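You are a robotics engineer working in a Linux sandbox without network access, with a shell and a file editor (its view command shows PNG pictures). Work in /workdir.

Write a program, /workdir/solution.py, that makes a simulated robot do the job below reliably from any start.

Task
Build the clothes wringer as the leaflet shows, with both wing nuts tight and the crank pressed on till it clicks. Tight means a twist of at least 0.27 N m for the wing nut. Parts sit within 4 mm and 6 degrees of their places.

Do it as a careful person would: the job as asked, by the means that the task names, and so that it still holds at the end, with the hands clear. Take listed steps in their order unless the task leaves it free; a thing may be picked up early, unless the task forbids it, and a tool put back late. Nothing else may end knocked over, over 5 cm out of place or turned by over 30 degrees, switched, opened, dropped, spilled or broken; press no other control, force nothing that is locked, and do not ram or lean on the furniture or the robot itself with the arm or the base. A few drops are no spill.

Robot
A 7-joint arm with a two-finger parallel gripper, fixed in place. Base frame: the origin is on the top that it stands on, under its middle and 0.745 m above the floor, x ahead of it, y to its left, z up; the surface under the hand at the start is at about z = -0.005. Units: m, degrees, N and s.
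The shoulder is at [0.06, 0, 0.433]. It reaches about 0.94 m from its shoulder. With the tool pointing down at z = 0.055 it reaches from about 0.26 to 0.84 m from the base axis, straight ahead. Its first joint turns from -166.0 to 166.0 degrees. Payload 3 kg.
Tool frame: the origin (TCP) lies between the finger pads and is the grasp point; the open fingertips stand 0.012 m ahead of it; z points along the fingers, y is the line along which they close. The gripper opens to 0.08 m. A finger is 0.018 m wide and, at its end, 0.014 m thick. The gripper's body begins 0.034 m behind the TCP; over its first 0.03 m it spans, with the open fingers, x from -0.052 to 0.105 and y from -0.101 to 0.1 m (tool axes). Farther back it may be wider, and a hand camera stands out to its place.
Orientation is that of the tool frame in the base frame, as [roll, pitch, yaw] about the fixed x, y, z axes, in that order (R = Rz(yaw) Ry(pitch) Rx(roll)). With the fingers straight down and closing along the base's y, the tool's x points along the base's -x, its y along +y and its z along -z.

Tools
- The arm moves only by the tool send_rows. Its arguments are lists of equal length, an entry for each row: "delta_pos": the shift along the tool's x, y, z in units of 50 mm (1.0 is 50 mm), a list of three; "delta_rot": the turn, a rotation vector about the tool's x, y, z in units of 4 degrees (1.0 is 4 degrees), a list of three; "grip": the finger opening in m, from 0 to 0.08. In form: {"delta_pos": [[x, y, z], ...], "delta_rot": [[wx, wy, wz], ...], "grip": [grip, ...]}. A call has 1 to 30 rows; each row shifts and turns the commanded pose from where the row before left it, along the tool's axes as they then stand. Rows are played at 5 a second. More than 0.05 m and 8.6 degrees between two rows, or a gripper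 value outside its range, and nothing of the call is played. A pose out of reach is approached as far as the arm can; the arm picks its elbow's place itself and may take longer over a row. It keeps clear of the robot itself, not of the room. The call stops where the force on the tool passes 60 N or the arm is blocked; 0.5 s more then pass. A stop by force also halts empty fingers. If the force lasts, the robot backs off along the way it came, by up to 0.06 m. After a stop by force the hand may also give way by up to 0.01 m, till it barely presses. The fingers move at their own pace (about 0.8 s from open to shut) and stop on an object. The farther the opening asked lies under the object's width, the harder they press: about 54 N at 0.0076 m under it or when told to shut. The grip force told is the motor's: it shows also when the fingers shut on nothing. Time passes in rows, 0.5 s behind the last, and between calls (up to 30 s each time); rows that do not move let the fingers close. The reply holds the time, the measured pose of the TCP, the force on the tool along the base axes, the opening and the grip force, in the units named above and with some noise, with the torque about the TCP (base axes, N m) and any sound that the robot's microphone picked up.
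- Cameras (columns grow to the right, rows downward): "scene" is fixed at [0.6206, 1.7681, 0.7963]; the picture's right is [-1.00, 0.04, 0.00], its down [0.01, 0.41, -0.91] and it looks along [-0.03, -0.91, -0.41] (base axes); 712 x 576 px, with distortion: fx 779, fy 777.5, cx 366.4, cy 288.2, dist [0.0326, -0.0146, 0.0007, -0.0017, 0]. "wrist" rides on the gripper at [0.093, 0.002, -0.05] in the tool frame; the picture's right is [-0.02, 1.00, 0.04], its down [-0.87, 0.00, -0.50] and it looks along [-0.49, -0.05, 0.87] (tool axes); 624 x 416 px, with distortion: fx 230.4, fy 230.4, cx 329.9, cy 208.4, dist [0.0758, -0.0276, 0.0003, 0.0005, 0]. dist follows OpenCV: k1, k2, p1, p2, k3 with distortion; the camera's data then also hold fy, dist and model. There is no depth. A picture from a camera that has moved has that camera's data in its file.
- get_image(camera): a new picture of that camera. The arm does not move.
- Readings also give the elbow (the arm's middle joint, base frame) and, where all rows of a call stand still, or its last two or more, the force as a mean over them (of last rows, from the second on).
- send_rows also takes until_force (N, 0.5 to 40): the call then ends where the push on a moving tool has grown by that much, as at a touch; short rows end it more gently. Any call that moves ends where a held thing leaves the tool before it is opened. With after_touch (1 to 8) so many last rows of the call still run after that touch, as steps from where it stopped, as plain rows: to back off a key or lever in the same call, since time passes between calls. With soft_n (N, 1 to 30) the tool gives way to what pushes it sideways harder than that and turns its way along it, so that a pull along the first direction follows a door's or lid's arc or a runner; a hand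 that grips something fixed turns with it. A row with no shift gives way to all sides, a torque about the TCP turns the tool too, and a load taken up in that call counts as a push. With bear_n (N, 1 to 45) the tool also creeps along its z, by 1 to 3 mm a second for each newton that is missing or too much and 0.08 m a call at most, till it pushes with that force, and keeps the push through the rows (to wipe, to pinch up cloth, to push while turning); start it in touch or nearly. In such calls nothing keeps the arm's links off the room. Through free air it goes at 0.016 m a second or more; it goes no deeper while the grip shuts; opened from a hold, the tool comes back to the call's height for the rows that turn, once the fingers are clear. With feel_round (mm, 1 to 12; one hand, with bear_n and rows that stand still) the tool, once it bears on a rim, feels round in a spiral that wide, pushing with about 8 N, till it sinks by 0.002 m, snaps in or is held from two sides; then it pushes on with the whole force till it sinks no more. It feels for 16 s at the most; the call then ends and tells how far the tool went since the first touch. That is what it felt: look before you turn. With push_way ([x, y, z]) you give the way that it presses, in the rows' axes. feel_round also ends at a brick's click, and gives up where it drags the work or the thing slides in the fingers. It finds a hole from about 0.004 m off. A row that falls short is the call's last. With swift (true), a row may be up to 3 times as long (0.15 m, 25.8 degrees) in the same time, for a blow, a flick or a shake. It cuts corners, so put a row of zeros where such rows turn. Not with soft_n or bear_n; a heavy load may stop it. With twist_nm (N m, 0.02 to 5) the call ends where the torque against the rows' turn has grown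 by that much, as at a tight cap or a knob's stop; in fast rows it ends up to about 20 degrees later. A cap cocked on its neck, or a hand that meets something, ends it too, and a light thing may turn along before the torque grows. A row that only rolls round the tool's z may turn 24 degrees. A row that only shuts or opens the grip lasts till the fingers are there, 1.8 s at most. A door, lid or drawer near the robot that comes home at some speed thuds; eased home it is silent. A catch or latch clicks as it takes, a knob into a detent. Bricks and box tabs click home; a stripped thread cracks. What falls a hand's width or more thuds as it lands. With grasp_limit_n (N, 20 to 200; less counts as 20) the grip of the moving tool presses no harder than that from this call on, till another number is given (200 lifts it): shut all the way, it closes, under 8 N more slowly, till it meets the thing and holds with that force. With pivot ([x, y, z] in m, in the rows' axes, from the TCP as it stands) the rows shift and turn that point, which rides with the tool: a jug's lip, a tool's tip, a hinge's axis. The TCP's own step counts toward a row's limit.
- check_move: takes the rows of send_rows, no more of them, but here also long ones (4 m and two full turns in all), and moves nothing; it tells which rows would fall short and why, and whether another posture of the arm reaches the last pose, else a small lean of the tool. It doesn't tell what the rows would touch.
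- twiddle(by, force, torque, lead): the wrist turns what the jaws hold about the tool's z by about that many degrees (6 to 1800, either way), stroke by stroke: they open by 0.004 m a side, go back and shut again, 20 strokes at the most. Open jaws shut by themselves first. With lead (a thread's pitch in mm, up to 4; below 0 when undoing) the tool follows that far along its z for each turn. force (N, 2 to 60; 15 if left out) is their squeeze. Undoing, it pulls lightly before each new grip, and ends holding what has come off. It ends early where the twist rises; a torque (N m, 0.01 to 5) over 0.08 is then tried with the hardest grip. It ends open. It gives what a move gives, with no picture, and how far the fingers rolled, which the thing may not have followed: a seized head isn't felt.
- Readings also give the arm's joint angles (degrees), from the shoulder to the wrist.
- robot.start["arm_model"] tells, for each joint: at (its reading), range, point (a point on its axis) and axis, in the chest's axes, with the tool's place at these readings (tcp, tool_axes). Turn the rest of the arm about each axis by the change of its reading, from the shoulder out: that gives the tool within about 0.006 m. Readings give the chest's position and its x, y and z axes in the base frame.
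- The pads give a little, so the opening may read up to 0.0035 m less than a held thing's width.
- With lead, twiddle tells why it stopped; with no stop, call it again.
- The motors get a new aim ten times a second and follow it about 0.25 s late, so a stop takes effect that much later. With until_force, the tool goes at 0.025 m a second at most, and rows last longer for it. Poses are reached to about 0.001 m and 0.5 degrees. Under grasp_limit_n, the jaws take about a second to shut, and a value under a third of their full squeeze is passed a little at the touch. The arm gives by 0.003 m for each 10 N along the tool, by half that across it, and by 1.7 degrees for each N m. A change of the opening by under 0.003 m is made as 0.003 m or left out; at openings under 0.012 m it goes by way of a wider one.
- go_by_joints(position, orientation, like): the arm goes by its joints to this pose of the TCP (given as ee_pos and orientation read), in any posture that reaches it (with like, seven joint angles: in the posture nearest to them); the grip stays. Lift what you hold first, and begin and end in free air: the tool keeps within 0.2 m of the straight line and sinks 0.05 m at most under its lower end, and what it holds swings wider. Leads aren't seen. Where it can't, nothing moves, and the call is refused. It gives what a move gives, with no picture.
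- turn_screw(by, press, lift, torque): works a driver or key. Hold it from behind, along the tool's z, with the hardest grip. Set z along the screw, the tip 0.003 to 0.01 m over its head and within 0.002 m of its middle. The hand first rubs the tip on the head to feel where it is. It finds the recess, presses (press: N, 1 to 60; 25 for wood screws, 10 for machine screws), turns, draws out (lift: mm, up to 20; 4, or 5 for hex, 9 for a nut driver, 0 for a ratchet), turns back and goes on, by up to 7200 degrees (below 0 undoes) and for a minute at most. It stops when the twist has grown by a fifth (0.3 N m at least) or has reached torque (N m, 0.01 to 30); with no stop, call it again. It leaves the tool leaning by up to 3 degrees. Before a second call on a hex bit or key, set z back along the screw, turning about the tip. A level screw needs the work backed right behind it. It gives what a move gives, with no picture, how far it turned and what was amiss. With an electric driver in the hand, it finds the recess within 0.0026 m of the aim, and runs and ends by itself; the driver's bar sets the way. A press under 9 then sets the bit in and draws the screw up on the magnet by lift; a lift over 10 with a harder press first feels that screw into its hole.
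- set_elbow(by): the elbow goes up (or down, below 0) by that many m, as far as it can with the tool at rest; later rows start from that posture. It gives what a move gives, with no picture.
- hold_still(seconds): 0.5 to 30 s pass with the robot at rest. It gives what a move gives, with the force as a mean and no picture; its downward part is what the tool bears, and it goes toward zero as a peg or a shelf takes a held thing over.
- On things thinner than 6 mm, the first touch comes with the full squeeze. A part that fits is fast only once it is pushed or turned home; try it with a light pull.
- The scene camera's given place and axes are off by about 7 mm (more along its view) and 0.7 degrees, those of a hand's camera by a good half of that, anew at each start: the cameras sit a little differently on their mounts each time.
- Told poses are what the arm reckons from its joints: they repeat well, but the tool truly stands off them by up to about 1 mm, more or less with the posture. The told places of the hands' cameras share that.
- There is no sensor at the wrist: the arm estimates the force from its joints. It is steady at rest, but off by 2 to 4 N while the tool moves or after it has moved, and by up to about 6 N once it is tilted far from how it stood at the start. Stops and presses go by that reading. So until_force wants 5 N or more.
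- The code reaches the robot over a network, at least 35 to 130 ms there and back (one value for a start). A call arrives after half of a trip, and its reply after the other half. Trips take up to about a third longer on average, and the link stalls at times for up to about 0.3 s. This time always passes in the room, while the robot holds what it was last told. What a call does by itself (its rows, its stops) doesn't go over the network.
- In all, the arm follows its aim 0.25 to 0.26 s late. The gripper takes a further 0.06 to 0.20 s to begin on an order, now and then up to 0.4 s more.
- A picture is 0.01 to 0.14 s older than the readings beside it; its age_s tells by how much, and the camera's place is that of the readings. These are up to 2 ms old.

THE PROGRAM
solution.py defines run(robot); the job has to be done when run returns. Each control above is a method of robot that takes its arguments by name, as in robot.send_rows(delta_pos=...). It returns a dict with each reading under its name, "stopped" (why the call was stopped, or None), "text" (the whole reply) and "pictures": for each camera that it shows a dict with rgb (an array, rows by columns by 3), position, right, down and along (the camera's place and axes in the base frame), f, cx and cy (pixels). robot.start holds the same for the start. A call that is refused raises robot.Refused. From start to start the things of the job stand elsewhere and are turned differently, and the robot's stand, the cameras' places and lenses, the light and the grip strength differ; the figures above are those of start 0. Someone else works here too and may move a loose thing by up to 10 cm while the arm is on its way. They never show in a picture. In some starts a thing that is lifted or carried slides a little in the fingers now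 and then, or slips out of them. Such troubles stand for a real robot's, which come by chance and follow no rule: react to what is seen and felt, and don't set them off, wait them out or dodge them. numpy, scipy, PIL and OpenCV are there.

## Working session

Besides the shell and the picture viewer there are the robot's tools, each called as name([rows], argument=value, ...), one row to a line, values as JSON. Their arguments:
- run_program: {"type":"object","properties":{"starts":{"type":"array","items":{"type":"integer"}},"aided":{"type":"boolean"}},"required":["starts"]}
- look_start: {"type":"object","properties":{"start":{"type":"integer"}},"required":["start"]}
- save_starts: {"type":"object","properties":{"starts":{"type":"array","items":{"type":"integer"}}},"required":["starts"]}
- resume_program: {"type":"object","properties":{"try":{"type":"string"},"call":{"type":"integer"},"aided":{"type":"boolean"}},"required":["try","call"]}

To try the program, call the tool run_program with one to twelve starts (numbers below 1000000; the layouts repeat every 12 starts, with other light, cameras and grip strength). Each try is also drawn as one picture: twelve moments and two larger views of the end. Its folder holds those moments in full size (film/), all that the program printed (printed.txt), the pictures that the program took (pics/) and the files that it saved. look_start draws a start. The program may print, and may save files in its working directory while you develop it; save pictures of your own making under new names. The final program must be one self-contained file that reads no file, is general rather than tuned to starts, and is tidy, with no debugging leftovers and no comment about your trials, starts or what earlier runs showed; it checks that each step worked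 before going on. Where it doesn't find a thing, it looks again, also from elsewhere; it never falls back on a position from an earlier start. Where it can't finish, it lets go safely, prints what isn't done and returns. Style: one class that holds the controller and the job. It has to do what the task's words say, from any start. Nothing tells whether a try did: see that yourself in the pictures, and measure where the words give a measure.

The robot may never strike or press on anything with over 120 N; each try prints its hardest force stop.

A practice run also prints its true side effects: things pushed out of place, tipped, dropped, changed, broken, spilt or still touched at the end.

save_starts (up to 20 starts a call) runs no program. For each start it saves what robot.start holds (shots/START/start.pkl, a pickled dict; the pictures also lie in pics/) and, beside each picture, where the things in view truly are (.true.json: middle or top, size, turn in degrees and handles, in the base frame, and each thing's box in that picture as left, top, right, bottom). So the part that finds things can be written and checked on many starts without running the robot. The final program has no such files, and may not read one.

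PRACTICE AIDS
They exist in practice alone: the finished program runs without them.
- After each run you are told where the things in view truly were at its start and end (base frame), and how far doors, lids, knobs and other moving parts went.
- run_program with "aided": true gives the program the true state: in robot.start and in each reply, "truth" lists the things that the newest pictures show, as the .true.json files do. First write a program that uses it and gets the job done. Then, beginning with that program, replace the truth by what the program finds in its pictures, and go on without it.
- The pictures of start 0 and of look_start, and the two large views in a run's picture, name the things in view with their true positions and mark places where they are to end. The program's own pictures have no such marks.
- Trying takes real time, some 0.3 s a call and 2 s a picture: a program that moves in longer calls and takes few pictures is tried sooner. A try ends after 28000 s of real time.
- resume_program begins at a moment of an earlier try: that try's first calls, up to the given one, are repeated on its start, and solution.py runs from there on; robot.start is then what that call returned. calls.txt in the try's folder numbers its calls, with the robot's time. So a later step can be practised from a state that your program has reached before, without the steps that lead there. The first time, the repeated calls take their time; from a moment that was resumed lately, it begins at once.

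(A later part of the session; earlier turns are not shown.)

```bash
cd /workdir && cat src/g_plan.py src/e_arm.py
```

```text
    # ------------------------------------------------------------ planning

    def hand(self, T, opening):
        """The palm and both fingers as (solid, pose) pairs."""
        out = shift(EY * opening / 2)
        return [(self.palm, T), (self.finger, T @ out), (self.finger, T @ np.diag([-1, -1, 1, 1]) @ out)]

    def obstacles(self, but=None):
        return self.fixed + self.scenery(but)[1:]

    def strain(self, T):
        """How awkward tool poses are for the arm; infinite where they can't be taken."""
        arm, lean = self.posture(T), np.degrees(np.arccos(np.clip(-T[..., 2, 2], -1, 1)))
        cost = (lean / 60 + 3 * ramp(np.abs(arm.roll), 130, 180) ** 2 + 6 * ramp(arm.bend, 25, -25) ** 2
                + 2 * arm.aside ** 2 + 2 * ramp(arm.spare, 0.04, 0.005) ** 2 + 3 * ramp(arm.spare, 0.39, 0.425))
        return np.where((lean < 72) & (arm.spare > 0.005) & (arm.spare < 0.425) & (arm.bend > -25), cost, np.inf)

    def crowding(self, T, opening, things):
        """How tight the hand stands among things; infinite where it touches them."""
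        arm, cost = self.posture(T), 0.0
        wrist = (self.wrist, shift(arm.wrist) @ swing(EZ, arm.axis))
        pairs = [(wrist, thing) for thing in things] + [((self.body, T), self.keep_out)]
        if any(gap(*pair, FREE_AIR) < FREE_AIR for pair in pairs):
            return np.inf
        for piece, least, ample in zip(self.hand(T, opening), (2.5, 0.4, 0.4), (10, 4, 4)):
            for thing in things:
                room = gap(piece, thing, ample * MM) / MM
                if room < least:
                    return np.inf
                on_floor = piece[0] is self.finger and (thing is self.table or thing is self.board)
                cost += (0.1 if on_floor else 1.2) * ((ample - room) / (ample - least)) ** 2
        return cost

    def housing_room(self, T):
        """How far the wrist's housing keeps from the kit, wherever the arm may swing it round a tool at pose T."""
        arm = self.posture(T)
        swings = np.linspace(-1, 1, 9) * (30 + 70 * ramp(arm.bend, 35, -20))
        middles = np.array([apply(T @ turn(EZ, a) @ inverse(T), arm.housing) for a in swings])
        tall = [self.stand] + [(part.kind.solid, part.T) for part in self.parts if part.seat]
        return min(cdist(s.points, apply(inverse(P), middles)).min() for s, P in tall) - HOUSING_RADIUS

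    def room(self, T):
        """How far the hand and what it holds keep from everything at tool pose T, up to the width of free air."""
        moving = self.hand(T, max(self.grip, self.opening))
        moving += [(self.held.kind.solid, T @ self.hold)] if self.held else []
        things = self.obstacles(self.held) + [self.keep_out]
        return min(gap(piece, thing, FREE_AIR) for thing in things for piece in moving)

    def way_out(self, T):
        """The nearest pose in free air that the tool reaches from T in a straight line, or None."""
        least = min(self.room(T) - 0.5 * MM, 2 * MM)
        ahead, front = self.frame[:3, 0], -self.frame[:3, 1]
        for way in (unit(backward(T) + outward(T)), backward(T), -T[:3, 2], unit(front + EZ / 3), unit(ahead + EZ / 3),
                    unit(EZ / 3 - front)):
            for length in np.arange(0, 0.17, 0.005):
                room = self.room(P := shift(way * length) @ T)
                if room < least:
                    break
                over = (raised(P, up) for up in np.arange(0.015, 0.21 - P[2, 3], 0.015))
                if room >= FREE_AIR and all(self.room(Q) > 6 * MM for Q in over):
                    return P
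        return None

    def route(self, start, end):
        """Poses that lead from one pose in free air to another: up as far as needed, across, and down."""
        ends = [[T] + [raised(T, z - T[2, 3]) for z in HEIGHTS if z > T[2, 3] + 0.01] for T in (start, end)]
        lowest = self.floors[1] + min(0.1, norm((end - start)[:2, 3]))
        ways = sorted(([a, b] for a in ends[0] for b in ends[1] if min(a[2, 3], b[2, 3]) > lowest),
                      key=lambda way: way[0][2, 3] + way[1][2, 3])
        for by_front in (False, True):
            for way in ways:
                if by_front:
                    heading = np.mean([self.lean_and_heading(T)[1] for T in way])
                    front = shift(np.r_[self.spot(170, -140, 0)[:2, 3], max(T[2, 3] for T in way)])
                    way.insert(1, front @ turn(EZ, heading) @ turn(EY, 180))
                poses = [T for a, b in zip(way, way[1:]) for T in self.between(a, b, 0.02, 10)]
                arm = self.posture(np.array(poses))
                if arm.spare.min() > 0.002 and arm.bend.min() > min(0, arm.bend[0] - 5, arm.bend[-1] - 5) and all(
                        self.room(T) > FREE_AIR - MM for first in (2, 0, 3, 1) for T in poses[first::4]):
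                    return way
        return None

    def get_free(self):
        """The nearest pose in free air; where no straight line leads to one, the tool first feels its way upward."""
        heights = np.arange(self.tool[2, 3] + 0.03, self.frame[2, 3] + 0.27, 0.03).tolist()
        while (free := self.way_out(self.aim)) is None and heights:
            log("NO WAY OUT")  # DEV
            if self.feel(raised(self.tool, heights.pop(0) - self.tool[2, 3]), 10) > 0.01:
                break
        return self.aim if free is None else free

    def unfold(self):
        """Swings the shoulder back, high over the work, once the elbow has gone over it: it would run into its stops."""
        free = self.get_free()
        self.move(free, raised(free, 0.4 - free[2, 3]), rest=1)
        roll = self.posture(self.tool).roll + self.roll_middle
        like = [float(a) for a in (np.degrees(np.arctan2(self.tool[1, 3], self.tool[0, 3])), 10, 0, 120, 0, 50, roll)]
        with suppress(self.robot.Refused):
            self.note(self.robot.go_by_joints(position=self.reply["ee_pos"], orientation=self.reply["orientation"],
                                              like=like))
        log("UNFOLD", like, self.joints, self.reply["text"][:300])  # DEV
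        self.aim = self.tool

    def travel(self, goal):
        """Goes to a tool pose, over and around things and feeling its way in; tells whether the tool arrived."""
        if self.joints[1] < 0 and abs(self.joints[2]) > 90:
            self.unfold()
        start, end = self.get_free(), self.way_out(goal)
        way = None if end is None else self.route(start, end)
        log("travel", apply(inverse(self.frame), goal[:3, 3]) / MM, way and [int(T[2, 3] / MM) for T in way], end is None)  # DEV
        if way is None:
            return False
        way = [start] + way + [end]
        way = [b for a, b in zip([self.aim] + way, way) if not np.allclose(a, b)] or [end]
        return self.move(*way, rest=1) and (np.allclose(end, goal) or self.feel(goal, 10) < 3 * MM)

    def seat_goals(self, seat):
        """Where a part may be let go for a seat: in it, or a little above, from where it slides home."""
        return [Record(T=about(raised(T, drop * MM)[:3, 3], turn(self.frame[:3, 0], tilt)) @ raised(T, drop * MM),
                       seat=seat, drop=drop * MM, tilt=tilt, cost=drop / 6 + tilt / 8)
                for T in lookalikes(seat.kind, seat.T) for drop in seat.drops for tilt in seat.tilts]

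    def berths(self, part, things):
        """Poses in which a part can rest on free places of the board."""
        kind, s = part.kind, part.kind.solid
        points = np.array([self.spot(x, y, BOARD_TOP)[:3, 3]
                           for x in range(-340, 380, 20) for y in range(-180, 60, 20)])
        room = np.min([distance(other, apply(inverse(P), points + EZ * 5 * MM)) for other, P in things[2:]], axis=0)
        beside = distance(self.stand[0], apply(inverse(self.frame), points))
        costs = (4 * ramp(room, 0.08, 0) ** 2 + 2 * ramp(beside, 0.13, 0.05)
                 + np.linalg.norm(points - part.T[:3, 3], axis=1) + 6 * np.abs(np.linalg.norm(points, axis=1) - 0.6))
        rests = [(T, period) for down, period in kind.rests
                 if (size := np.ptp(apply(T := resting(s, down), s.corners), axis=0)).min() > 0.2 * size[2]]
        chosen, found = [], []
        for k in np.argsort(costs):
            if len(chosen) < 3 + 3 * kind.large and all(norm(points[k] - points[other]) > 0.07 for other in chosen):
                chosen.append(k)
                poses = [shift(points[k]) @ turn(EZ, a) @ T for T, period in rests for a in range(0, period, 30)]
                found += [(costs[k] + 3 * (T[2, 2] < 0.9), T) for T in poses
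                          if all(gap((s, T), thing, 0.01) >= 0.01 for thing in things[2:])]
        if kind.name == "shelf":
            found += [(0.0, T) for T in (self.spot(*SHELF_REST) @ at_mm(x, 0, 0) for x in (0, 20, -20))
                      if all(gap((s, T), thing, 0.005) >= 0.005 for thing in things[4:])]
        return found

    def berth_goals(self, kind, T, cost):
        """Where a part may be let go to rest at T: there, or tipped so little that it settles there."""
        s, goals = kind.solid, []
        if kind.large:
            tilts = [(EX, 62)] + [(EY, 72), (EY, 80)] * (kind.name == "pan") if len(kind.rests) > 1 else []
        else:
            axes = [EY] if kind.tube else [EY, EX]
            tilts = [(axis, tilt) for tilt in ((8,) if s.half[2] > 0.02 else (9, 18)) for axis in axes]
        for P in lookalikes(kind, T):
            goals += [Record(T=raised(P, up * MM), rest=T, seat=None, drop=up * MM, cost=cost + up) for up in (0, 3)]
            for tipped in [P @ turn(axis, side * tilt) for axis, tilt in tilts for side in SIDES if T[2, 2] > 0.99]:
                corner = s.corners[apply(tipped, s.corners)[:, 2].argmin()]
                goals.append(Record(T=shift(apply(P, corner) - apply(tipped, corner)) @ tipped, rest=T, seat=None,
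                                    drop=0.0, cost=cost + min(turn_between(P, tipped) / 8, 3)))
        return goals

    def appraise(self, grasp, option, things):
        """What the tightness of taking or letting go a part by a grasp adds to the cost; notes the best opening."""
        T = option.T @ (grasp.H if hasattr(option, "seat") else grasp.G)
        alike = [P for P in self.shunned if norm((T - P)[:3, 3]) < 0.03 and abs(T[:3, 1] @ P[:3, 1]) > 0.95]
        same = sum(norm((T - P)[:3, 3]) < 0.01 and turn_between(T, P) < 18 for P in alike)
        shut = self.crowding(T, grasp.width, things) + len(alike) + (0, 4, np.inf)[min(2, same)]
        if shut == np.inf:
            return shut
        near = 10 * ramp(self.housing_room(T), 15 * MM, -5 * MM)
        if hasattr(option, "seat"):
            return near + (shut + self.crowding(T, grasp.width + LET_GO, things)) / 2
        cost, option.opening = min((extra + self.crowding(T, grasp.width + more, things), grasp.width + more)
                                   for more, extra in ((12 * MM, 0), (6 * MM, 0.5)))
        return near + shut + cost

    def plan(self, part, goals, things, berths=()):
        """The first move on the cheapest way to bring a part to one of the goals, if need be by way of berths.

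        Places and grasps are the nodes of a graph; its edges are checked for room only once they lie on the best path.
        """
        kind, grasps = part.kind, part.kind.grasps
        if self.held:
            grasps = [Record(G=inverse(self.hold), H=inverse(self.hold), width=self.opening, cost=0, fits=True)]
        takes = [[Record(T=P, cost=5) for P in lookalikes(kind, T)] for T in [part.T] + [T for _, T in berths]] + [[]]
        puts = [[]] + [self.berth_goals(kind, T, cost) for cost, T in berths] + [goals]
        end, edges = len(puts) - 1, {}
        for place in range(end + 1):
            for options, way in ((takes[place], 1), (puts[place], -1)):
                holds = np.array([grasp.G if way > 0 else grasp.H for grasp in grasps])
                tools = np.array([option.T for option in options]).reshape(-1, 1, 4, 4) @ holds
                lowest = (tools[..., 2, :3] @ self.palm.corners.T).min(-1) + tools[..., 2, 3]
                costs = np.where(lowest > self.floors[int(0 < place < end)] + 2 * MM, self.strain(tools), np.inf)
                suited = [grasp.fits or not (place == end and goals[0].seat) for grasp in grasps]
                for k, g in np.argwhere((costs < np.inf) & suited):
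                    cost = costs[k, g] + options[k].cost + (grasps[g].cost if way > 0 else 0.1)
                    edges.setdefault((place, end + 1 + g)[::way], []).append([cost, False, options[k]])
        if self.held:
            edges[0, end + 1] = [[1, True, Record(T=None, opening=None)]]
        weights = np.zeros((end + 1 + len(grasps),) * 2)
        for edge, options in edges.items():
            options.sort(key=lambda option: option[0])
            weights[edge] = options[0][0]
        weights = csr_matrix(weights)
        while True:
            costs, before = dijkstra(weights, indices=0, return_predecessors=True)
            if costs[end] == np.inf:
                return None
            nodes = [end]
            while nodes[0]:
                nodes.insert(0, before[nodes[0]])
            path = list(zip(nodes, nodes[1:]))
            edge = next((edge for edge in path[:1] + path[:0:-1] if not edges[edge][0][1]), None)
            if edge is None:
                take, put = (edges[edge][0][2] for edge in path[:2])
                return Record(part=part, cost=costs[end], grasp=grasps[nodes[1] - end - 1], T=take.T,
                              moves=len(path) // 2,  # DEV
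                              opening=take.opening, goal=put)
            cost, _, option = edges[edge][0]
            option = Record(**vars(option))
            edges[edge][0] = [cost + self.appraise(grasps[max(edge) - end - 1], option, things), True, option]
            edges[edge].sort(key=lambda option: option[0])
            weights[edge] = edges[edge][0][0]

    def plan_step(self, seat):
        """The best next move for a seat, with any of the loose parts of its kind that have been seen."""
        goals, plans = self.seat_goals(seat), []
        for roundabout in (False, True):
            for part in self.loose(seat.kind):
                things = self.obstacles(part)
                plans.append(self.plan(part, goals, things, self.berths(part, things) if roundabout else ()))
            best = min(filter(None, plans), key=lambda plan: plan.cost, default=None)
            if best and best.cost < 20:
                break
        return best

    def plan_aside(self, part, *away_from):
        """The best move that brings a part to another, free place, and well away from the given things."""
        things = self.obstacles(part)
        goals = [goal for cost, T in self.berths(part, things) if part is self.held or norm((T - part.T)[:2, 3]) > 0.05
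                 if all(gap((part.kind.solid, T), thing, 0.055) >= 0.055 for thing in away_from)
                 for goal in self.berth_goals(part.kind, T, cost)]
< truncated lines 244-278 >
... neighbour of a part, the nearest that can be taken."""
        hemmed = (part.kind.solid, part.T)
        near = [(gap(hemmed, (other.kind.solid, other.T), 0.05), k)
                for k, other in enumerate(self.parts) if other is not part and not other.seat and other.T is not None]
        plans = (self.plan_aside(self.parts[k], hemmed) for room, k in sorted(near) if room < 0.05)
        return next(filter(None, plans), None)

    def within_reach(self, kind, T, things):
        """Whether any grasp of a part at pose T has room among the things."""
        return any(self.strain(P @ grasp.G) < 6 and self.appraise(grasp, Record(T=P), things) < np.inf
                   for P in lookalikes(kind, T) for grasp in kind.grasps)

    def plan_drag(self, part):
        """Where the shut fingertips can bear on a part that can't be grasped, and a way to draw it that frees it."""
        def clear(way):
            return all(gap((s, shift(way * u + EZ * 3 * MM) @ part.T), thing, MM) > gap((s, part.T), thing, MM) - 2 * MM
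                       for u in (0.3, 0.6, 1) for thing in things)

        def drawback(way):
            off_frame = min(norm(middle + way - self.frame[:3, 3]), 0.25)
            return abs(norm(middle + way) - 0.6) - off_frame - self.within_reach(part.kind, shift(way) @ part.T, things)

        def possible(T):
            return self.strain(T) < np.inf and self.crowding(T, 0, things) < np.inf

        s, things = part.kind.solid, self.obstacles(part)
        points, middle = apply(part.T, s.points), apply(part.T, s.middle)
        headings = [pose(self.frame[:3, :3], 0) @ turn(EZ, a) for a in range(0, 360, 30)]
        ways = sorted(filter(clear, (T[:3, 0] * length for length in (0.06, 0.03) for T in headings)), key=drawback)
        highest = np.where(cdist(points[:, :2], points[:, :2]) < 0.02, points[:, 2], -np.inf).max(1)
        tops = points[points[:, 2] > highest - 4 * MM]
        spots = np.array([tops[near].mean(0) for near in cdist(tops[::len(tops) // 40 + 1], tops) < 0.018])
        spots += np.clip((tops.mean(0) - spots) * [1, 1, 0], -5 * MM, 5 * MM)
        tools = np.array([shift(spot) @ T @ turn(EY, 180 + lean) @ at_mm(8.7 * np.sign(lean), 0, -12)
                          for spot in spots for T in headings for lean in (0, 20, -20, 40, -40, 62, -62)])
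        costs = self.strain(tools) + 4 * np.linalg.norm(tools[:, :2, 3] - middle[:2], axis=1) / s.radius
        costs += 3 * sum(np.linalg.norm(tools[:, :3, 3] - T[:3, 3], axis=1) < 0.015 for T in self.shunned)
        best = list(islice(filter(possible, tools[np.argsort(costs)]), 100))
        return next(((T, way) for way in ways[:6] for T in best
                     if all(possible(shift(way * u) @ T) for u in (1, 0.3, 0.6))), None)

    def plan_next(self, seat):
        """The next move toward filling a seat, or None."""
        others = (way(part) for way in (self.plan_aside, self.plan_pinch, self.plan_clearing)
                  for part in self.loose(seat.kind))
        return self.plan_step(seat) or next(filter(None, others), None)

    def seats(self):
        """The leaflet's steps: each part's place, how far above it the part meets its guides, and how to let go."""
        def seat(name, T, entry, drops=(0,), tilts=(0,)):
            return Record(kind=self.kinds[name], T=T, entry=entry * self.scale * MM, drops=drops, tilts=tilts,
                          done=False, missed=False)

        axle, along = SILL_TOP + 12.6 + SHAFT_RADIUS, turn(EY, 90)
        block, washer = SILL_TOP + 61.6, POST_TOP + BAR_THICK
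        ends, studs = [(s * POST_X, 0) for s in SIDES], [(s * POST_X, -s * STUD_Y) for s in SIDES]
        return ([seat("pan", self.spot(0, 0, 10.2), 5.5)]
                + [seat("fork", self.spot(*xy, SILL_TOP), POST_TOP - SILL_TOP, range(0, 40, 3)) for xy in ends]
                + [seat("drive roller", self.spot(0, 0, axle) @ along, block - axle + SHAFT_RADIUS),
                   seat("top roller", self.spot(0, 0, axle + 2 * ROLLER_RADIUS) @ along, 10)]
                + [seat("block", self.spot(*xy, block), POST_TOP - block, range(0, 30, 2)) for xy in ends]
                + [seat("spring", self.spot(*xy, block + 14.3), 9.5, (0, 1.5, 3)) for xy in ends]
                + [seat("bar", self.spot(0, 0, POST_TOP), STUD_TOP - POST_TOP)]
                + [seat("washer", self.spot(*xy, washer), STUD_TOP - washer, (1, 3, 5, 7)) for xy in studs]
                + [seat("nut", self.spot(*xy, STUD_TOP - 7.2), 7.2) for xy in studs]
                + [seat("shelf", self.spot(0, PIN_Y, PIN_FOOT), PIN_TOP - PIN_FOOT, (21,), range(14, 30, 2))]
                + [seat("guide", self.spot(s * PIN_X, PIN_Y, PIN_FOOT + 8.4), PIN_TOP - PIN_FOOT - 8.4, (0, 2, 4, 6))
                   for s in SIDES]
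                + [seat("crank", self.spot(DRIVE_END - 17, 0, axle) @ along, 19)])


# Stances for looking over the table: x, y, z (mm, frame axes), the camera's heading and its added dip (degrees).
SURVEY = [(-110, -10, 220, 200, 25), (-290, -60, 200, 200, 0), (-320, -70, 220, 270, 5), (-20, -40, 220, 270, 10),
          (-70, -20, 220, 360, -10), (180, -130, 215, 380, 25), (360, -150, 140, 360, 15), (360, 30, 140, 360, 15),
          (400, -60, 140, 270, 15), (240, 20, 150, 270, 15), (250, -170, 140, 270, 15), (370, -130, 140, 200, 15),
          (300, 20, 150, 190, 15)]
FRONT = [(50, -120, 130, 320, 0), (-50, -120, 130, 220, 0)]  # and for looking into the frame
LOOKOUT = 0.28  # the height from which the frame is looked for
HOUSING_ASIDE, HOUSING_RADIUS = 0.075, 0.055  # the round housing on one side of the wrist joint
SLIGHT_TURN = 25  # degrees: a turn of the hand that is always made the short way round
HEIGHTS = (0.05, 0.08, 0.11, 0.15, 0.19, 0.22, 0.25, 0.28, 0.32)  # at which the tool may cross the table


class WringerBuilder:
    """The arm's controller and the job."""

    def __init__(self, robot):
        self.robot = robot
        self.reply = self.tool = self.joints = self.opening = None
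        self.parts, self.steps, self.shunned, self.mirages, self.doubted = [], [], [], [], []
        self.held = self.hold = self.width = self.frame = self.site = None
        self.heard, self.askew, self.idle_twists = "", False, [0.05]
        self.note(robot.start)
        self.aim, self.grip = self.tool, min(self.opening, 0.08)
        model = robot.start["arm_model"]
        joints = np.array(model["point"]) + robot.start["chest position"]
        self.shoulder = joints[1]
        self.upper_arm, self.forearm = norm(joints[3] - joints[1]), norm(joints[4] - joints[3])
        wrist = np.array(model["tool_axes"]) @ (np.array(model["point"][4]) - model["tcp"])
        self.wrist_aside, self.wrist_back = norm(wrist[:2]), -wrist[2]
        self.forearm_bend = np.radians(angle(joints[4] - joints[3], model["axis"][4]))
        self.roll_middle = np.mean(model["range"][6])
        self.mount = inverse(self.tool) @ make_view(robot.start["pictures"]["wrist"]).told
        self.lens = np.eye(4)
        self.grey = np.log(np.full(3, 128, np.float32))
        self.finger, self.palm = solid(*finger_shape(), step=3), solid(*palm_shape(self.mount[:3, 3]), step=12)
        self.wrist, self.body = solid(*wrist_shape(), step=20), solid([self.palm.pieces[0] / MM], step=50)
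        self.scale = 1.0

    # ------------------------------------------------------------ the arm

    def note(self, reply):
        self.reply = reply
        self.tool = pose(Rotation.from_euler("xyz", reply["orientation"], degrees=True).as_matrix(), reply["ee_pos"])
        self.joints, self.opening = np.array(reply["joint angles"]), reply["opening"]
        self.heard += "".join(line for line in reply["text"].splitlines() if line.startswith("heard"))

    def grip_holds(self):
        """Tells whether the fingers hold their part as they did; if not, notes whether it has fallen or only turned."""
        gone = "left the tool" in (self.reply["stopped"] or "")
        if not gone and abs(self.opening - self.width) < min(4 * MM, self.width / 2):
            return True
        self.note(self.robot.hold_still(seconds=1.0))
        log("DROPPED" if self.opening < 0.7 * MM else "ASKEW", self.held.kind.name, self.opening, self.width)  # DEV
        self.width, self.askew = self.opening, True
        if self.opening < 0.7 * MM:
            self.lose_fallen(self.held)
            self.held = None
        return False

    def posture(self, T):
        """The arm with its elbow up and the tool at T, for one pose or an array of them."""
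        x, z = T[..., :3, 0], T[..., :3, 2]
        knuckle = T[..., :3, 3] - z * self.wrist_back - self.shoulder
        inward = unit(z * dot(knuckle, z)[..., None] - knuckle)
        span = knuckle + inward * self.wrist_aside
        length, out = np.sqrt(dot(span, span)), unit(span * [1, 1, 0])
        cosine = (length ** 2 + self.forearm ** 2 - self.upper_arm ** 2) / (2 * length * self.forearm)
        dip = (np.arccos(np.clip(cosine, -1, 1)) - np.arcsin(span[..., 2] / length) + self.forearm_bend)[..., None]
        axis, level = out * np.cos(dip) - EZ * np.sin(dip), np.cross(EZ, out)
        roll = np.degrees(np.arctan2(dot(np.cross(inward, x), z), dot(inward, x))) - self.roll_middle
        wrist = span + self.shoulder
        return Record(wrist=wrist, housing=wrist + np.cross(z, inward) * HOUSING_ASIDE, axis=axis, roll=wrapped(roll),
                      bend=np.degrees(np.arcsin(dot(np.cross(axis, z), level))), aside=dot(z, level),
                      spare=self.upper_arm + self.forearm - length)

    def lean_and_heading(self, T):
        """A tool pose as a lean from straight down and a heading, counted the way that the last joint can turn."""
        lean = swing(-EZ, T[:3, 2])
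        x = lean[:3, :3].T @ T[:3, 0]
        heading = np.degrees(np.arctan2(-x[1], -x[0]))
        out = T[:3, 3] - T[:3, 2] * self.wrist_back - self.shoulder
        roll = self.posture(T).roll + self.roll_middle
        if turn_between(T, self.tool) < SLIGHT_TURN:
            roll = wrapped(roll, self.joints[6] + self.joints[4] * np.cos(np.radians(self.joints[5])))
        return rotvec(lean), wrapped(heading, np.degrees(np.arctan2(out[1], out[0])) - roll)

    def between(self, A, B, step, swivel):
        """Tool poses from A to B, at most step metres and swivel degrees apart, easing in and out."""
        (lean_a, heading_a), (lean_b, heading_b) = self.lean_and_heading(A), self.lean_and_heading(B)
        if turn_between(A, B) < SLIGHT_TURN:
            heading_b = wrapped(heading_b, heading_a)
        sweep = abs(heading_b - heading_a) + np.degrees(norm(lean_b - lean_a))
        count = max(1, int(np.ceil(max(norm(B[:3, 3] - A[:3, 3]) / step, sweep / swivel))))
        pace = np.ones(count) if count < 3 else np.r_[0.4, np.ones(count), 0.4]
        return [pose(rotation(lean_a + (lean_b - lean_a) * u), A[:3, 3] + (B[:3, 3] - A[:3, 3]) * u)
                @ turn(EZ, heading_a + (heading_b - heading_a) * u) @ turn(EY, 180)
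                for u in np.cumsum(pace) / pace.sum()]

    def play(self, poses, **options):
        """Sends the tool through the poses, one row each; tells whether all of them were played without mishap."""
        for first in range(0, len(poses), 30):
            batch = [rounded(T) for T in poses[first:first + 30]]
            rows = [inverse(a) @ b for a, b in zip([rounded(self.aim)] + batch, batch)]
            shifts = [(row[:3, 3] / 0.05).round(7).tolist() for row in rows]
            turns = [(np.degrees(rotvec(row)) / 4).round(7).tolist() for row in rows]
            grips = [float(self.grip)] * len(rows)
            try:
                self.note(self.robot.send_rows(delta_pos=shifts, delta_rot=turns, grip=grips, **options))
            except self.robot.Refused:
                log("Refused", traceback.format_exc()[-300:])  # DEV
                return False
            self.aim = batch[-1]
            log("  play", len(rows), options or "", "at", self.where(), "err", (self.tool[:3, 3] - self.aim[:3, 3]) / MM, round(turn_between(self.tool, self.aim), 2), self.reply["ft_force"], "open", self.opening, "q", self.joints.round().tolist(), self.reply["stopped"] or "")  # DEV
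            short = (self.reply["stopped"] or "out of reach" in self.reply["text"]
                     or norm((self.tool - self.aim)[:3, 3]) > 0.03 or turn_between(self.tool, self.aim) > 12)
            log("SHORT", [l for l in self.reply["text"].splitlines() if "reach" in l]) if short and not self.reply["stopped"] else 0  # DEV
            if self.held and not self.grip_holds() or short:
                self.aim = self.tool
                return False
        return True

    def move(self, *goals, step=0.04, swivel=8.0, rest=0):
        """Moves through free air by way of the given poses; tells whether the tool arrived."""
        poses = []
        for a, b in zip((self.aim,) + goals, goals):
            poses += self.between(a, b, step, swivel)
        self.play(poses + poses[-1:] * rest)
        miss = inverse(self.aim) @ self.tool
        share = 1.0 if norm(miss[:3, 3]) > 2 * MM or turn_between(miss, np.eye(4)) > 1 else 0.2 * (len(poses) > 3)
        self.aim = self.aim @ pose(rotation(rotvec(miss) * share), miss[:3, 3] * share)
        return norm(self.tool[:3, 3] - goals[-1][:3, 3]) < 6 * MM and turn_between(self.tool, goals[-1]) < 3

    def steer(self, goal, step=0.004, rest=1, **options):
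        """A short move that also makes up for what the tool now stands off its aim."""
        return self.play((poses := self.between(self.aim, goal @ inverse(self.tool) @ self.aim, step, 3.0))
                         + poses[-1:] * rest, **options)

    def feel(self, goal, force, step=0.004):
        """Steers to a pose until something stands in the way; gives the distance that is left."""
        left, held = np.inf, self.held
        while not self.steer(goal, step, until_force=force) and self.held is held:
            before, left = left, norm((self.tool - goal)[:3, 3])
            if left < 1.5 * MM or left > before - MM:
                break
        return norm((self.tool - goal)[:3, 3])

    def set_grip(self, opening, **options):
        self.grip = float(np.clip(opening, 0, 0.08))
        self.play([self.aim] * 2, **options)

    def picture(self):
        """A new view from the hand's camera, which also tells the tool's pose more finely than the readings."""
        picture = self.robot.get_image(camera="wrist")["pictures"]["wrist"]
        view = make_view(picture)
        view.T, view.tool, view.opening = view.told @ self.lens, view.told @ inverse(self.mount), self.opening
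        self.balance(view)
        view.id = keep_shot(picture, self)  # DEV
        return view

    def stance(self, x, y, z, heading, pitch=0.0):
        """A tool pose over the board's point (mm): the camera looks along heading, and further down by pitch."""
        return self.site @ at_mm(x, y, z) @ turn(EZ, heading) @ turn(EY, 180 + pitch)
```

```bash
cd /workdir && cat src/f_see.py
```

```text
    # ------------------------------------------------------------ finding things

    def spot(self, x, y, z):
        """A pose in the axes that the frame had at first, from mm at the kit's nominal size."""
        return self.site @ shift(np.array([x, y, z]) * self.scale * MM)

    def set_scene(self, frame):
        """Builds the solids of the kit and of all that stands round the frame."""
        self.frame = self.site = frame
        self.kinds = kit(self.scale, self.hand)
        self.stand = (solid(*frame_shape(), step=4, scale=self.scale), frame)
        self.rests = (solid(*rests_shape(), step=4, scale=self.scale), frame)
        self.board = (solid([box(*BOARD_X, *BOARD_Y, -40, BOARD_TOP)], step=50, scale=self.scale), frame)
        self.table = (solid([box(-900, 900, -900, 900, -90, TABLE_TOP)], step=900, scale=self.scale), frame)
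        self.fixed = [self.table, self.board, self.stand, self.rests, (solid(*robot_shape(0), step=15), np.eye(4)),
                      (solid(*backdrop_shape(), step=15), frame)]
        self.ground = [self.board, self.rests]
        self.keep_out = (solid(*robot_shape(18), step=15), np.eye(4))
        self.floors = frame[2, 3] + np.array([TABLE_TOP, BOARD_TOP, BATTEN_TOP]) * self.scale * MM

    def approach_frame(self, attempt):
        """Goes over the frame, as the scene camera or, failing that, a look round shows it; gives a view from there."""
        def over(place):
            heading = np.degrees(np.arctan2(place[1], place[0])) - 90
            self.move(raised(self.aim, LOOKOUT - self.aim[2, 3]),
                      shift(np.r_[place[:2], LOOKOUT]) @ turn(EZ, heading) @ at_mm(-70, 0, 0) @ turn(EY, 170), rest=1)
            return self.picture()

        if attempt:
            view = over(0.55 * turn(EZ, 120 - 40 * attempt)[:3, 0])
        else:
            view = make_view(self.robot.start["pictures"]["scene"])
        frame = sight_frame(view)
        return None if frame is None else over(frame[:3, 3])

    def find_frame(self, attempt):
        """Finds the frame, and with it the kit's size and the true seat of the hand's camera; gives the views taken."""
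        views = [self.approach_frame(attempt)]
        rough = views[0] and sight_frame(views[0])
        if rough is None:
            return None
        self.scale = 1.0
        self.set_scene(raised(rough, 5 * MM - rough[2, 3]))
        views += self.look_from(SURVEY)
        frame, self.scale, self.lens = calibrate(views[:7], rough, 1.0, np.eye(4), (12, 9, 7, 5, 4, 3, 2, 1.5))
        frame, self.scale, self.lens = calibrate(views, frame, self.scale, self.lens, (1.5, 1, 0.7, 0.6, 0.6))
        self.set_scene(frame)
        for view in views:
            self.balance(view)
        log("frame", self.frame[:3, 3] / MM, self.scale, self.lens[:3, 3] / MM, support(*self.stand, views[:7]))  # DEV
        return views if support(*self.stand, views[:7]) > 0.25 else None

    def pushed_frame(self, views):
        """The frame's new pose if the pictures show that it has been pushed a little, else None."""
        s, others = self.stand[0], self.scenery()[1:]
        rough = best_shift(s, self.frame, views, grid(0.012, 0.003), 2, others, 120)[1]
        fits = [refine(s, T, views, (4, 3, 2, 1.3, 0.9, 0.6), others, LEVEL) for T in (self.frame, rough)]
        score, T = max(((support(s, T, views, others), T) for T in fits), key=lambda f: f[0])
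        moved = np.linalg.norm(apply(T, s.corners) - apply(self.frame, s.corners), axis=1).max()
        log("follow", len(views), round(support(*self.stand, views, others), 2), round(score, 2), (T - self.frame)[:3, 3] @ self.frame[:3, :3] / MM, round(turn_between(T, self.frame), 2))  # DEV
        return T if moved > MM and score > max(0.3, 1.15 * support(*self.stand, views, others)) else None

    def pushed_wringer(self, views):
        """The frame's new pose, roughly, if the pictures show it well out of place with its large parts, else None."""
        built = [self.stand] + [(part.kind.solid, part.T) for part in self.parts if part.seat and part.kind.large]
        s = solid([apply(inverse(self.frame) @ T, piece) / MM for one, T in built for piece in one.pieces], step=4)
        rough = [(0, self.frame @ turn(EZ, a)) for a in range(-30, 31, 3)]
        for shifts in (grid(0.11, 0.003), grid(0.018, 0.002)):
            rough = sorted((best_shift(s, T, views, shifts, 2, (), 120) for _, T in rough), key=lambda f: -f[0])
        fits = [refine(s, T, views, (4, 3, 2, 1.3, 0.9, 0.6), (), LEVEL) for _, T in [(0, self.frame)] + rough[:4]]
        score, T = max(((support(s, T, views), T) for T in fits), key=lambda f: f[0])
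        moved = np.linalg.norm(apply(T, s.corners) - apply(self.frame, s.corners), axis=1).max()
        log("whole", np.round([support(s, self.frame, views), score], 2), round(moved / MM, 1))  # DEV
        return T if moved > 3 * MM and score > max(0.3, 1.15 * support(s, self.frame, views)) else None

    def follow_frame(self):
        """Looks where the frame now stands; all that is fitted to it has gone along."""
        self.grip = self.grip if self.held else 0.08
        views = self.look_round(self.frame[:3, 3], 240, 3)
        for pushed in (self.pushed_wringer, self.pushed_frame) if len(views) > 1 else ():
            if (T := pushed(views)) is not None:
                log("FRAME MOVED")  # DEV
                for thing in self.steps + [part for part in self.parts if part.seat]:
                    thing.T = T @ inverse(self.frame) @ thing.T
                self.frame = T
                self.fixed[2] = self.stand = (self.stand[0], T)

    def look_from(self, stances):
        """Pictures from those of the stances that the arm can take."""
        return [self.picture() for stance in stances if self.travel(self.stance(*stance))]

    def balance(self, view):
        """Notes where the view shows the hand and the board, and the board's colour in it."""
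        view.blind = blind_spot(view, self.body, view.tool)
        view.free = ~(view.blind | covered(view, self.hand(view.tool, view.opening)[1:]))
        if self.site is None:
            return
        x, y = np.meshgrid(np.linspace(*BOARD_X, 80), np.linspace(*BOARD_Y, 30))
        pixels = project(view, apply(self.site, np.stack([x, y, 0 * x], -1) * self.scale * MM))
        rim = np.vstack([pixels[0], pixels[:, -1], pixels[-1, ::-1], pixels[::-1, 0]])
        view.board = cv2.fillPoly(np.zeros(view.free.shape, np.uint8), [np.clip(rim, -1e6, 1e6).astype(np.int32)], 1)
        shown = pixels[in_sight(view, pixels)]
        if len(shown) > 60:
            self.grey = np.log(np.median(sample(view.rgb, shown), axis=0) + 8).astype(np.float32)
        view.grey = self.grey

    def scenery(self, but=None):
        """All that can hide something: (solid, pose) pairs."""
        return [self.stand] + [(p.kind.solid, self.tool @ self.hold if p is self.held else p.T)
                               for p in self.parts if p is not but and p.T is not None]

    def explained(self, kind, view, others):
        """The pixels whose colour is owed to other things, but for those that a fallen part may well lie on."""
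        under = [self.stand[0], self.kinds["pan"].solid] if kind.name == "shelf" else []
        under += [] if kind.large else [self.kinds["shelf"].solid]
        return covered(view, [thing for thing in others if not any(thing[0] is s for s in under)])

    def likely_places(self, kind, views, others, count):
        """The places where the pictures agree most on something of the kind's colour that isn't known yet.

        Beyond the board the table may end and the floor show, so the best places on the board are always among them.
        """
        x, y = np.meshgrid(np.arange(-600, 620, 4.0), np.arange(-258, 260, 4.0))
        best = np.zeros(x.shape)
        for z in (8, 24) if kind.large else (0, 9, 17):
            points = apply(self.site, np.stack([x, y, 0 * x + z], -1) * MM)
            votes, weights = np.zeros(x.shape), np.full(x.shape, 0.15)
            for view in views:
                pixels = project(view, points)
                nearness = np.minimum(0.22 / np.linalg.norm(points - view.T[:3, 3], axis=2), 1)
                weight = in_sight(view, pixels) * nearness ** 3
                unknown = 1 - sample(self.explained(kind, view, others).astype(np.uint8), pixels)
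                votes += weight * unknown * sample(colour_map(view, kind.colour.split()[0]), pixels) / 255
                weights += weight * (0.3 + 0.7 * unknown)
            open_table = ((y < 112) | (x > 170)) & (np.linalg.norm(points[..., :2], axis=2) > 0.21)
            near, wide = (ndimage.gaussian_filter((votes / weights) ** 2 * open_table, kind.solid.radius / MM / k,
                                                  mode="constant") for k in (12, 5))
            best = np.maximum(best, (near - 0.8 * wide) * (1 - 0.6 * ramp(x, 520, 580)))
        on_board, chosen = (np.abs(x) < BOARD_X[1]) & (y > BOARD_Y[0]) & (y < BOARD_Y[1]), set()
        peaks = best * (best == ndimage.maximum_filter(best, 5))
        for scores in (peaks, peaks * on_board):
            cells = map(tuple, np.argwhere(scores > max(0.01, 0.15 * scores.max())))
            chosen.update(sorted(cells, key=lambda cell: -best[cell])[:count])
        return [points[cell] for cell in sorted(chosen)]

    def merit(self, kind, T, views, others):
        """How well the edges and the colour in the pictures bear out a part of this kind at pose T.

        A washer that is seen edge on looks like any line, so such pictures don't count.
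        """
        s, inside, around = kind.solid, [], []
        views = [view for view in views if kind.name != "washer" or abs(unit((view.T - T)[:3, 3]) @ T[:3, 2]) > 0.25]
        if not views:
            self.terms = ()  # DEV
            return 0.0
        for view in views:
            colour = colour_map(view, kind.colour) * ~self.explained(kind, view, others)
            inside.append(colour[silhouette(view, s, T) & view.free])
            around.append(colour[silhouette(view, s, T, 7) & ~silhouette(view, s, T, 3) & view.free])
        fill, spill = (sum(c.sum(dtype=float) for c in cs) / 255 / (sum(map(len, cs)) + 1) for cs in (inside, around))
        self.terms = (round(support(s, T, views, others + self.ground), 2), round(float(fill), 2), round(float(spill), 2))  # DEV
        edges = support(s, T, views, others + self.ground)
        return edges * min(1, (0.7 if kind.large else 0.3) + 2.5 * fill) + 0.25 * (fill - spill)

    def settle(self, kind, T, views, others):
        """Lays a part that is seen nearly flat on the table, the board or a batten exactly so, if that fits as well.

        It may fit a good deal worse if the part would otherwise be sunk into what it lies on.
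        """
        def height(P, *things):
            return min(distance(thing[0], apply(inverse(self.site) @ P, s.points)).min() for thing in things)

        s, down = kind.solid, nearest_rest(kind, T)
        sunk = ramp(height(T, self.table, self.board), -1.5 * MM, -4 * MM)
        best = support(s, T, views, others) - 0.05 - 0.15 * sunk, T
        flat = about(apply(T, s.middle), swing(down, -EZ)) @ T
        for floor, under in zip(self.floors, (self.table, self.board, self.rests)):
            laid = shift(EZ * (floor - apply(flat, s.corners)[:, 2].min())) @ flat
            if abs(laid[2, 3] - flat[2, 3]) < 7 * MM and angle(down, -EZ) < 25:
                laid = refine(s, laid, views, (2, 1.3, 0.9, 0.6), others, LEVEL)
                if height(laid, self.board, self.rests) > -1.5 * MM and height(laid, under) < 1.5 * MM:
                    best = max(best, (support(s, laid, views, others), laid), key=lambda found: found[0])
        return best[1]

    def plausible(self, kind, T, others):
        """Whether a loose part can be at pose T: on something, in nothing, and about as it would come to rest."""
        s, middle = kind.solid, apply(T, kind.solid.middle)
        inside = any(distance(other, apply(inverse(P), middle)[None])[0] < 0 for other, P in others + [self.rests])
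        nearest = min(gap((s, T), thing, 0.01) for thing in self.fixed[:4] + others)
        afloat = abs(nearest) > (7 if kind.large else 4.5) * MM
        lean = 40 if not kind.large else 33 if len(kind.rests) == 1 else 55
        return not inside and not afloat and angle(nearest_rest(kind, T), -EZ) < lean

    def fit_at(self, kind, place, views, others):
        """The merit and pose of the best fit of a loose part near a place."""
        def worth(T):
            """A large part's outline is much the same either way up, so what its top adds counts extra."""
            return support(s, T, views, hiding) * (1 + 0.08 * T[2, 2] * kind.large) + self.plausible(kind, T, others)

        s, hiding = kind.solid, others + self.ground
        views, inward = (views_of(place + step * s.radius * self.site[:3, 1], s.radius, views) for step in (0, 0.5))
        views = views if len(views) > 1 else inward
        if len(views) < 2:
            return 0.0, None
        reach = max(0.009, s.radius * (0.8 if kind.name == "crank" else 0.45))
        floors = self.floors[0] + np.arange(7) * 4.7 * MM
        rough = [T for _, T in rough_poses(kind, place, views[:4], others, reach, floors)]
        fits = [polish(s, rough[:6], views, hiding, worth)]
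        if not kind.large:
            fits = [self.settle(kind, T, views, hiding) for T in fits + rough[:3]]
        return max(((self.merit(kind, T, views, others), T) for T in fits if self.plausible(kind, T, others)),
                   key=lambda found: found[0], default=(0.0, None))

    def enough(self, kind):
        """The merit from which on a part counts as found; it is less after each hunt for it over the whole table."""
        return (0.55 if kind.large else 0.43) - 0.07 * min(kind.hunts, 2)

    def search(self, kind, views):
        """Finds the missing parts of a kind anywhere on the table; places that have misled before count less."""
        def doubt(T):
            middle = apply(T, kind.solid.middle)
            return 0.15 * sum(other is kind and norm(middle - place) < 8 * MM for other, place in self.mirages)

        others = self.scenery()
        count = (3 if kind.large else 5 if kind.colour in ("red", "yellow") else 9) * (2 if kind.hunts else 1)
        found = [self.fit_at(kind, place, views, others) for place in self.likely_places(kind, views, others, count)]
        found = sorted(((merit - doubt(T), T) for merit, T in found if merit > 0.3), key=lambda f: -f[0])
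        self.found = list(found)  # DEV
        for part in self.parts:
            if part.kind is kind and part.T is None and found and found[0][0] > self.enough(kind):
                part.T = found[0][1]
                middle = apply(part.T, kind.solid.middle)
                found = [f for f in found if norm(apply(f[1], kind.solid.middle) - middle) > 13 * MM]

    def look_round(self, place, height, count=4):
        """Pictures of a place from several sides, from that height over it or from as near there as the arm can."""
        def lowest(heading):
            options = (self.stance(x, y - front, z + height + up, heading)
                       for up in range(0, 200, 25) for front in (0, 0.6 * up + 30))
            return next((T for T in options if self.strain(T) < 8 and self.room(T) >= FREE_AIR), None)

        over = np.r_[unit(place[:2]) * np.clip(norm(place[:2]), 0.42, 0.8), place[2]]
        x, y, z = apply(inverse(self.site), over) / MM
        stances = [T for T in map(lowest, (190, 270, 350, 90, 230, 310)) if T is not None][:count]
        now = self.lean_and_heading(self.aim)[1]
        stances.sort(key=lambda T: self.lean_and_heading(T)[1])
        if stances and now > np.mean([self.lean_and_heading(T)[1] for T in stances]):
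            stances.reverse()
        return [self.picture() for T in stances if self.travel(T)]

    def look_into_frame(self, place):
        """Pictures from the front, if a place lies over the frame's foot."""
        x, y, _ = apply(inverse(self.frame), place)
        return self.look_from(FRONT) if abs(x) < 0.12 and -0.09 < y < 0.02 else []

    def lose(self, part, surely=True):
        """Notes that a part is not where it was thought to be."""
        log("LOST", part.kind.name)  # DEV
        part.near = apply(part.T, part.kind.solid.middle)
        part.T, part.seat, part.felt, part.confirmed = None, None, False, False
        if surely:
            self.mirages.append((part.kind, part.near))
        else:
            self.doubted.append(part.near)

    def lose_fallen(self, part):
        """Notes that a part has left the hand anyhow and may lie on any of its sides."""
        part.kind.rests = part.kind.falls
        part.T, part.near, part.confirmed = None, self.tool[:3, 3], False

    def review(self, views, but=None):
        """Checks the loose parts that the pictures should show plainly, but for those once doubted in vain."""
        for part in self.parts:
            if part is not but and not part.seat and part.T is not None:
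                s, others = part.kind.solid, self.scenery(part)
                middle = apply(part.T, s.middle)
                points = apply(part.T, s.points[::3])
                plain = [view for view in views_of(middle, s.radius, views, 3)
                         if norm(view.T[:3, 3] - middle) < 0.2 + 3 * s.radius
                         and np.mean(in_sight(view, project(view, points))
                                     & unblocked(view, points, others + self.ground)) > 0.7]
                if plain:  # DEV
                    log("  review", part.kind.name, len(plain), round(self.merit(part.kind, part.T, plain, others), 2))  # DEV
                if (plain and all(norm(middle - place) > 3 * MM for place in self.doubted)
                        and self.merit(part.kind, part.T, plain, others) < SEEN
                        and self.refit(part, part.T, plain)[0] < SEEN):
                    self.lose(part, surely=False)

    def refit(self, part, T, views):
        """The merit and pose of a part that should lie within a few millimetres of T."""
        kind, others = part.kind, self.scenery(part)
        slack = (np.eye(3), (3, 3, 2, 4, 4, 6))
        freely = refine(kind.solid, T, views, (4, 3, 2, 1.3, 0.9, 0.6), others + self.ground, slack)
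        fits = [unspun(kind, self.settle(kind, P, views, others + self.ground), T) for P in (freely, T)]
        return max(((self.merit(kind, P, views, others), P) for P in fits), key=lambda f: f[0])

    def confirm(self, part, T, views):
        """Notes how a part lies that should be at T, by close pictures of it; tells whether they show it."""
        kind, others = part.kind, self.scenery(part)
        score, found = self.refit(part, T, views)
        log("inspect", kind.name, round(score, 2), self.terms, "moved", (found - T)[:3, 3] / MM, round(turn_between(T, found), 1), true_error(self, kind, found))  # DEV
        if score < 0.7:
            wider = self.fit_at(kind, apply(T, kind.solid.middle), views, others)
            if wider[0] > (0.85 * score if part.felt else score + 0.08):
                log("wider", round(wider[0], 2))  # DEV
                score, found = wider
        show(self, views, kind, found)  # DEV
        least = SEEN if part.felt or part.confirmed else self.enough(kind)
        if score < least or support(kind.solid, found, views[-1:], others + self.ground) < SEEN / 2:
            self.lose(part)
            return False
        part.T, part.confirmed = found, True
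        return True

    def examine(self, part):
        """Makes sure how a loose part lies, by close looks from several sides."""
        self.grip, middle = 0.08, apply(part.T, part.kind.solid.middle)
        views = self.look_round(middle, 150 if part.kind.large else 80, 3) + self.look_into_frame(middle)
        log("EXAMINE", part.kind.name, len(views))  # DEV
        if len(views) > 1:
            self.confirm(part, part.T, views)

    def hunt(self, kind=None):
        """Looks for lost parts round where they last were.

        Given the kind that is needed next, it also looks all over the table: while none of that kind is known, and
        once for any other missing part, which the hand might otherwise run into.
        """
        def seek(views):
            self.review(views)
            for other in self.kinds.values():
                if any(p.kind is other and p.T is None for p in self.parts):
                    self.search(other, views)
                    log("SEEK", other.name, len(views), [(round(f[0], 2), apply(inverse(self.site), f[1][:3, 3]) / MM) for f in self.found[:3]])  # DEV

        for part in self.parts:
            if part.T is None and part.near is not None:
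                self.grip = 0.08
                place, part.near, part.sought = np.r_[part.near[:2], self.floors[1]], None, False
                seek(self.look_round(place, 200 if part.kind.large else 125) + self.look_into_frame(place))
        missing = [part for part in self.parts if kind and part.T is None
                   and (not part.sought or part.kind is kind and not self.loose(kind))]
        for part in missing:
            part.sought = True
        for name in {part.kind.name for part in missing}:
            self.kinds[name].hunts += 1
        if missing:
            self.grip = 0.08
            aside = 35 * turn(EZ, 130 * sum(other.hunts for other in self.kinds.values()))[:2, 0]
            seek(self.look_from([(x + aside[0], y + aside[1], *rest) for x, y, *rest in SURVEY]))

    def loose(self, kind):
        """The parts of a kind that have been seen and are not fitted yet."""
        return [part for part in self.parts if part.kind is kind and not part.seat and part.T is not None]
```

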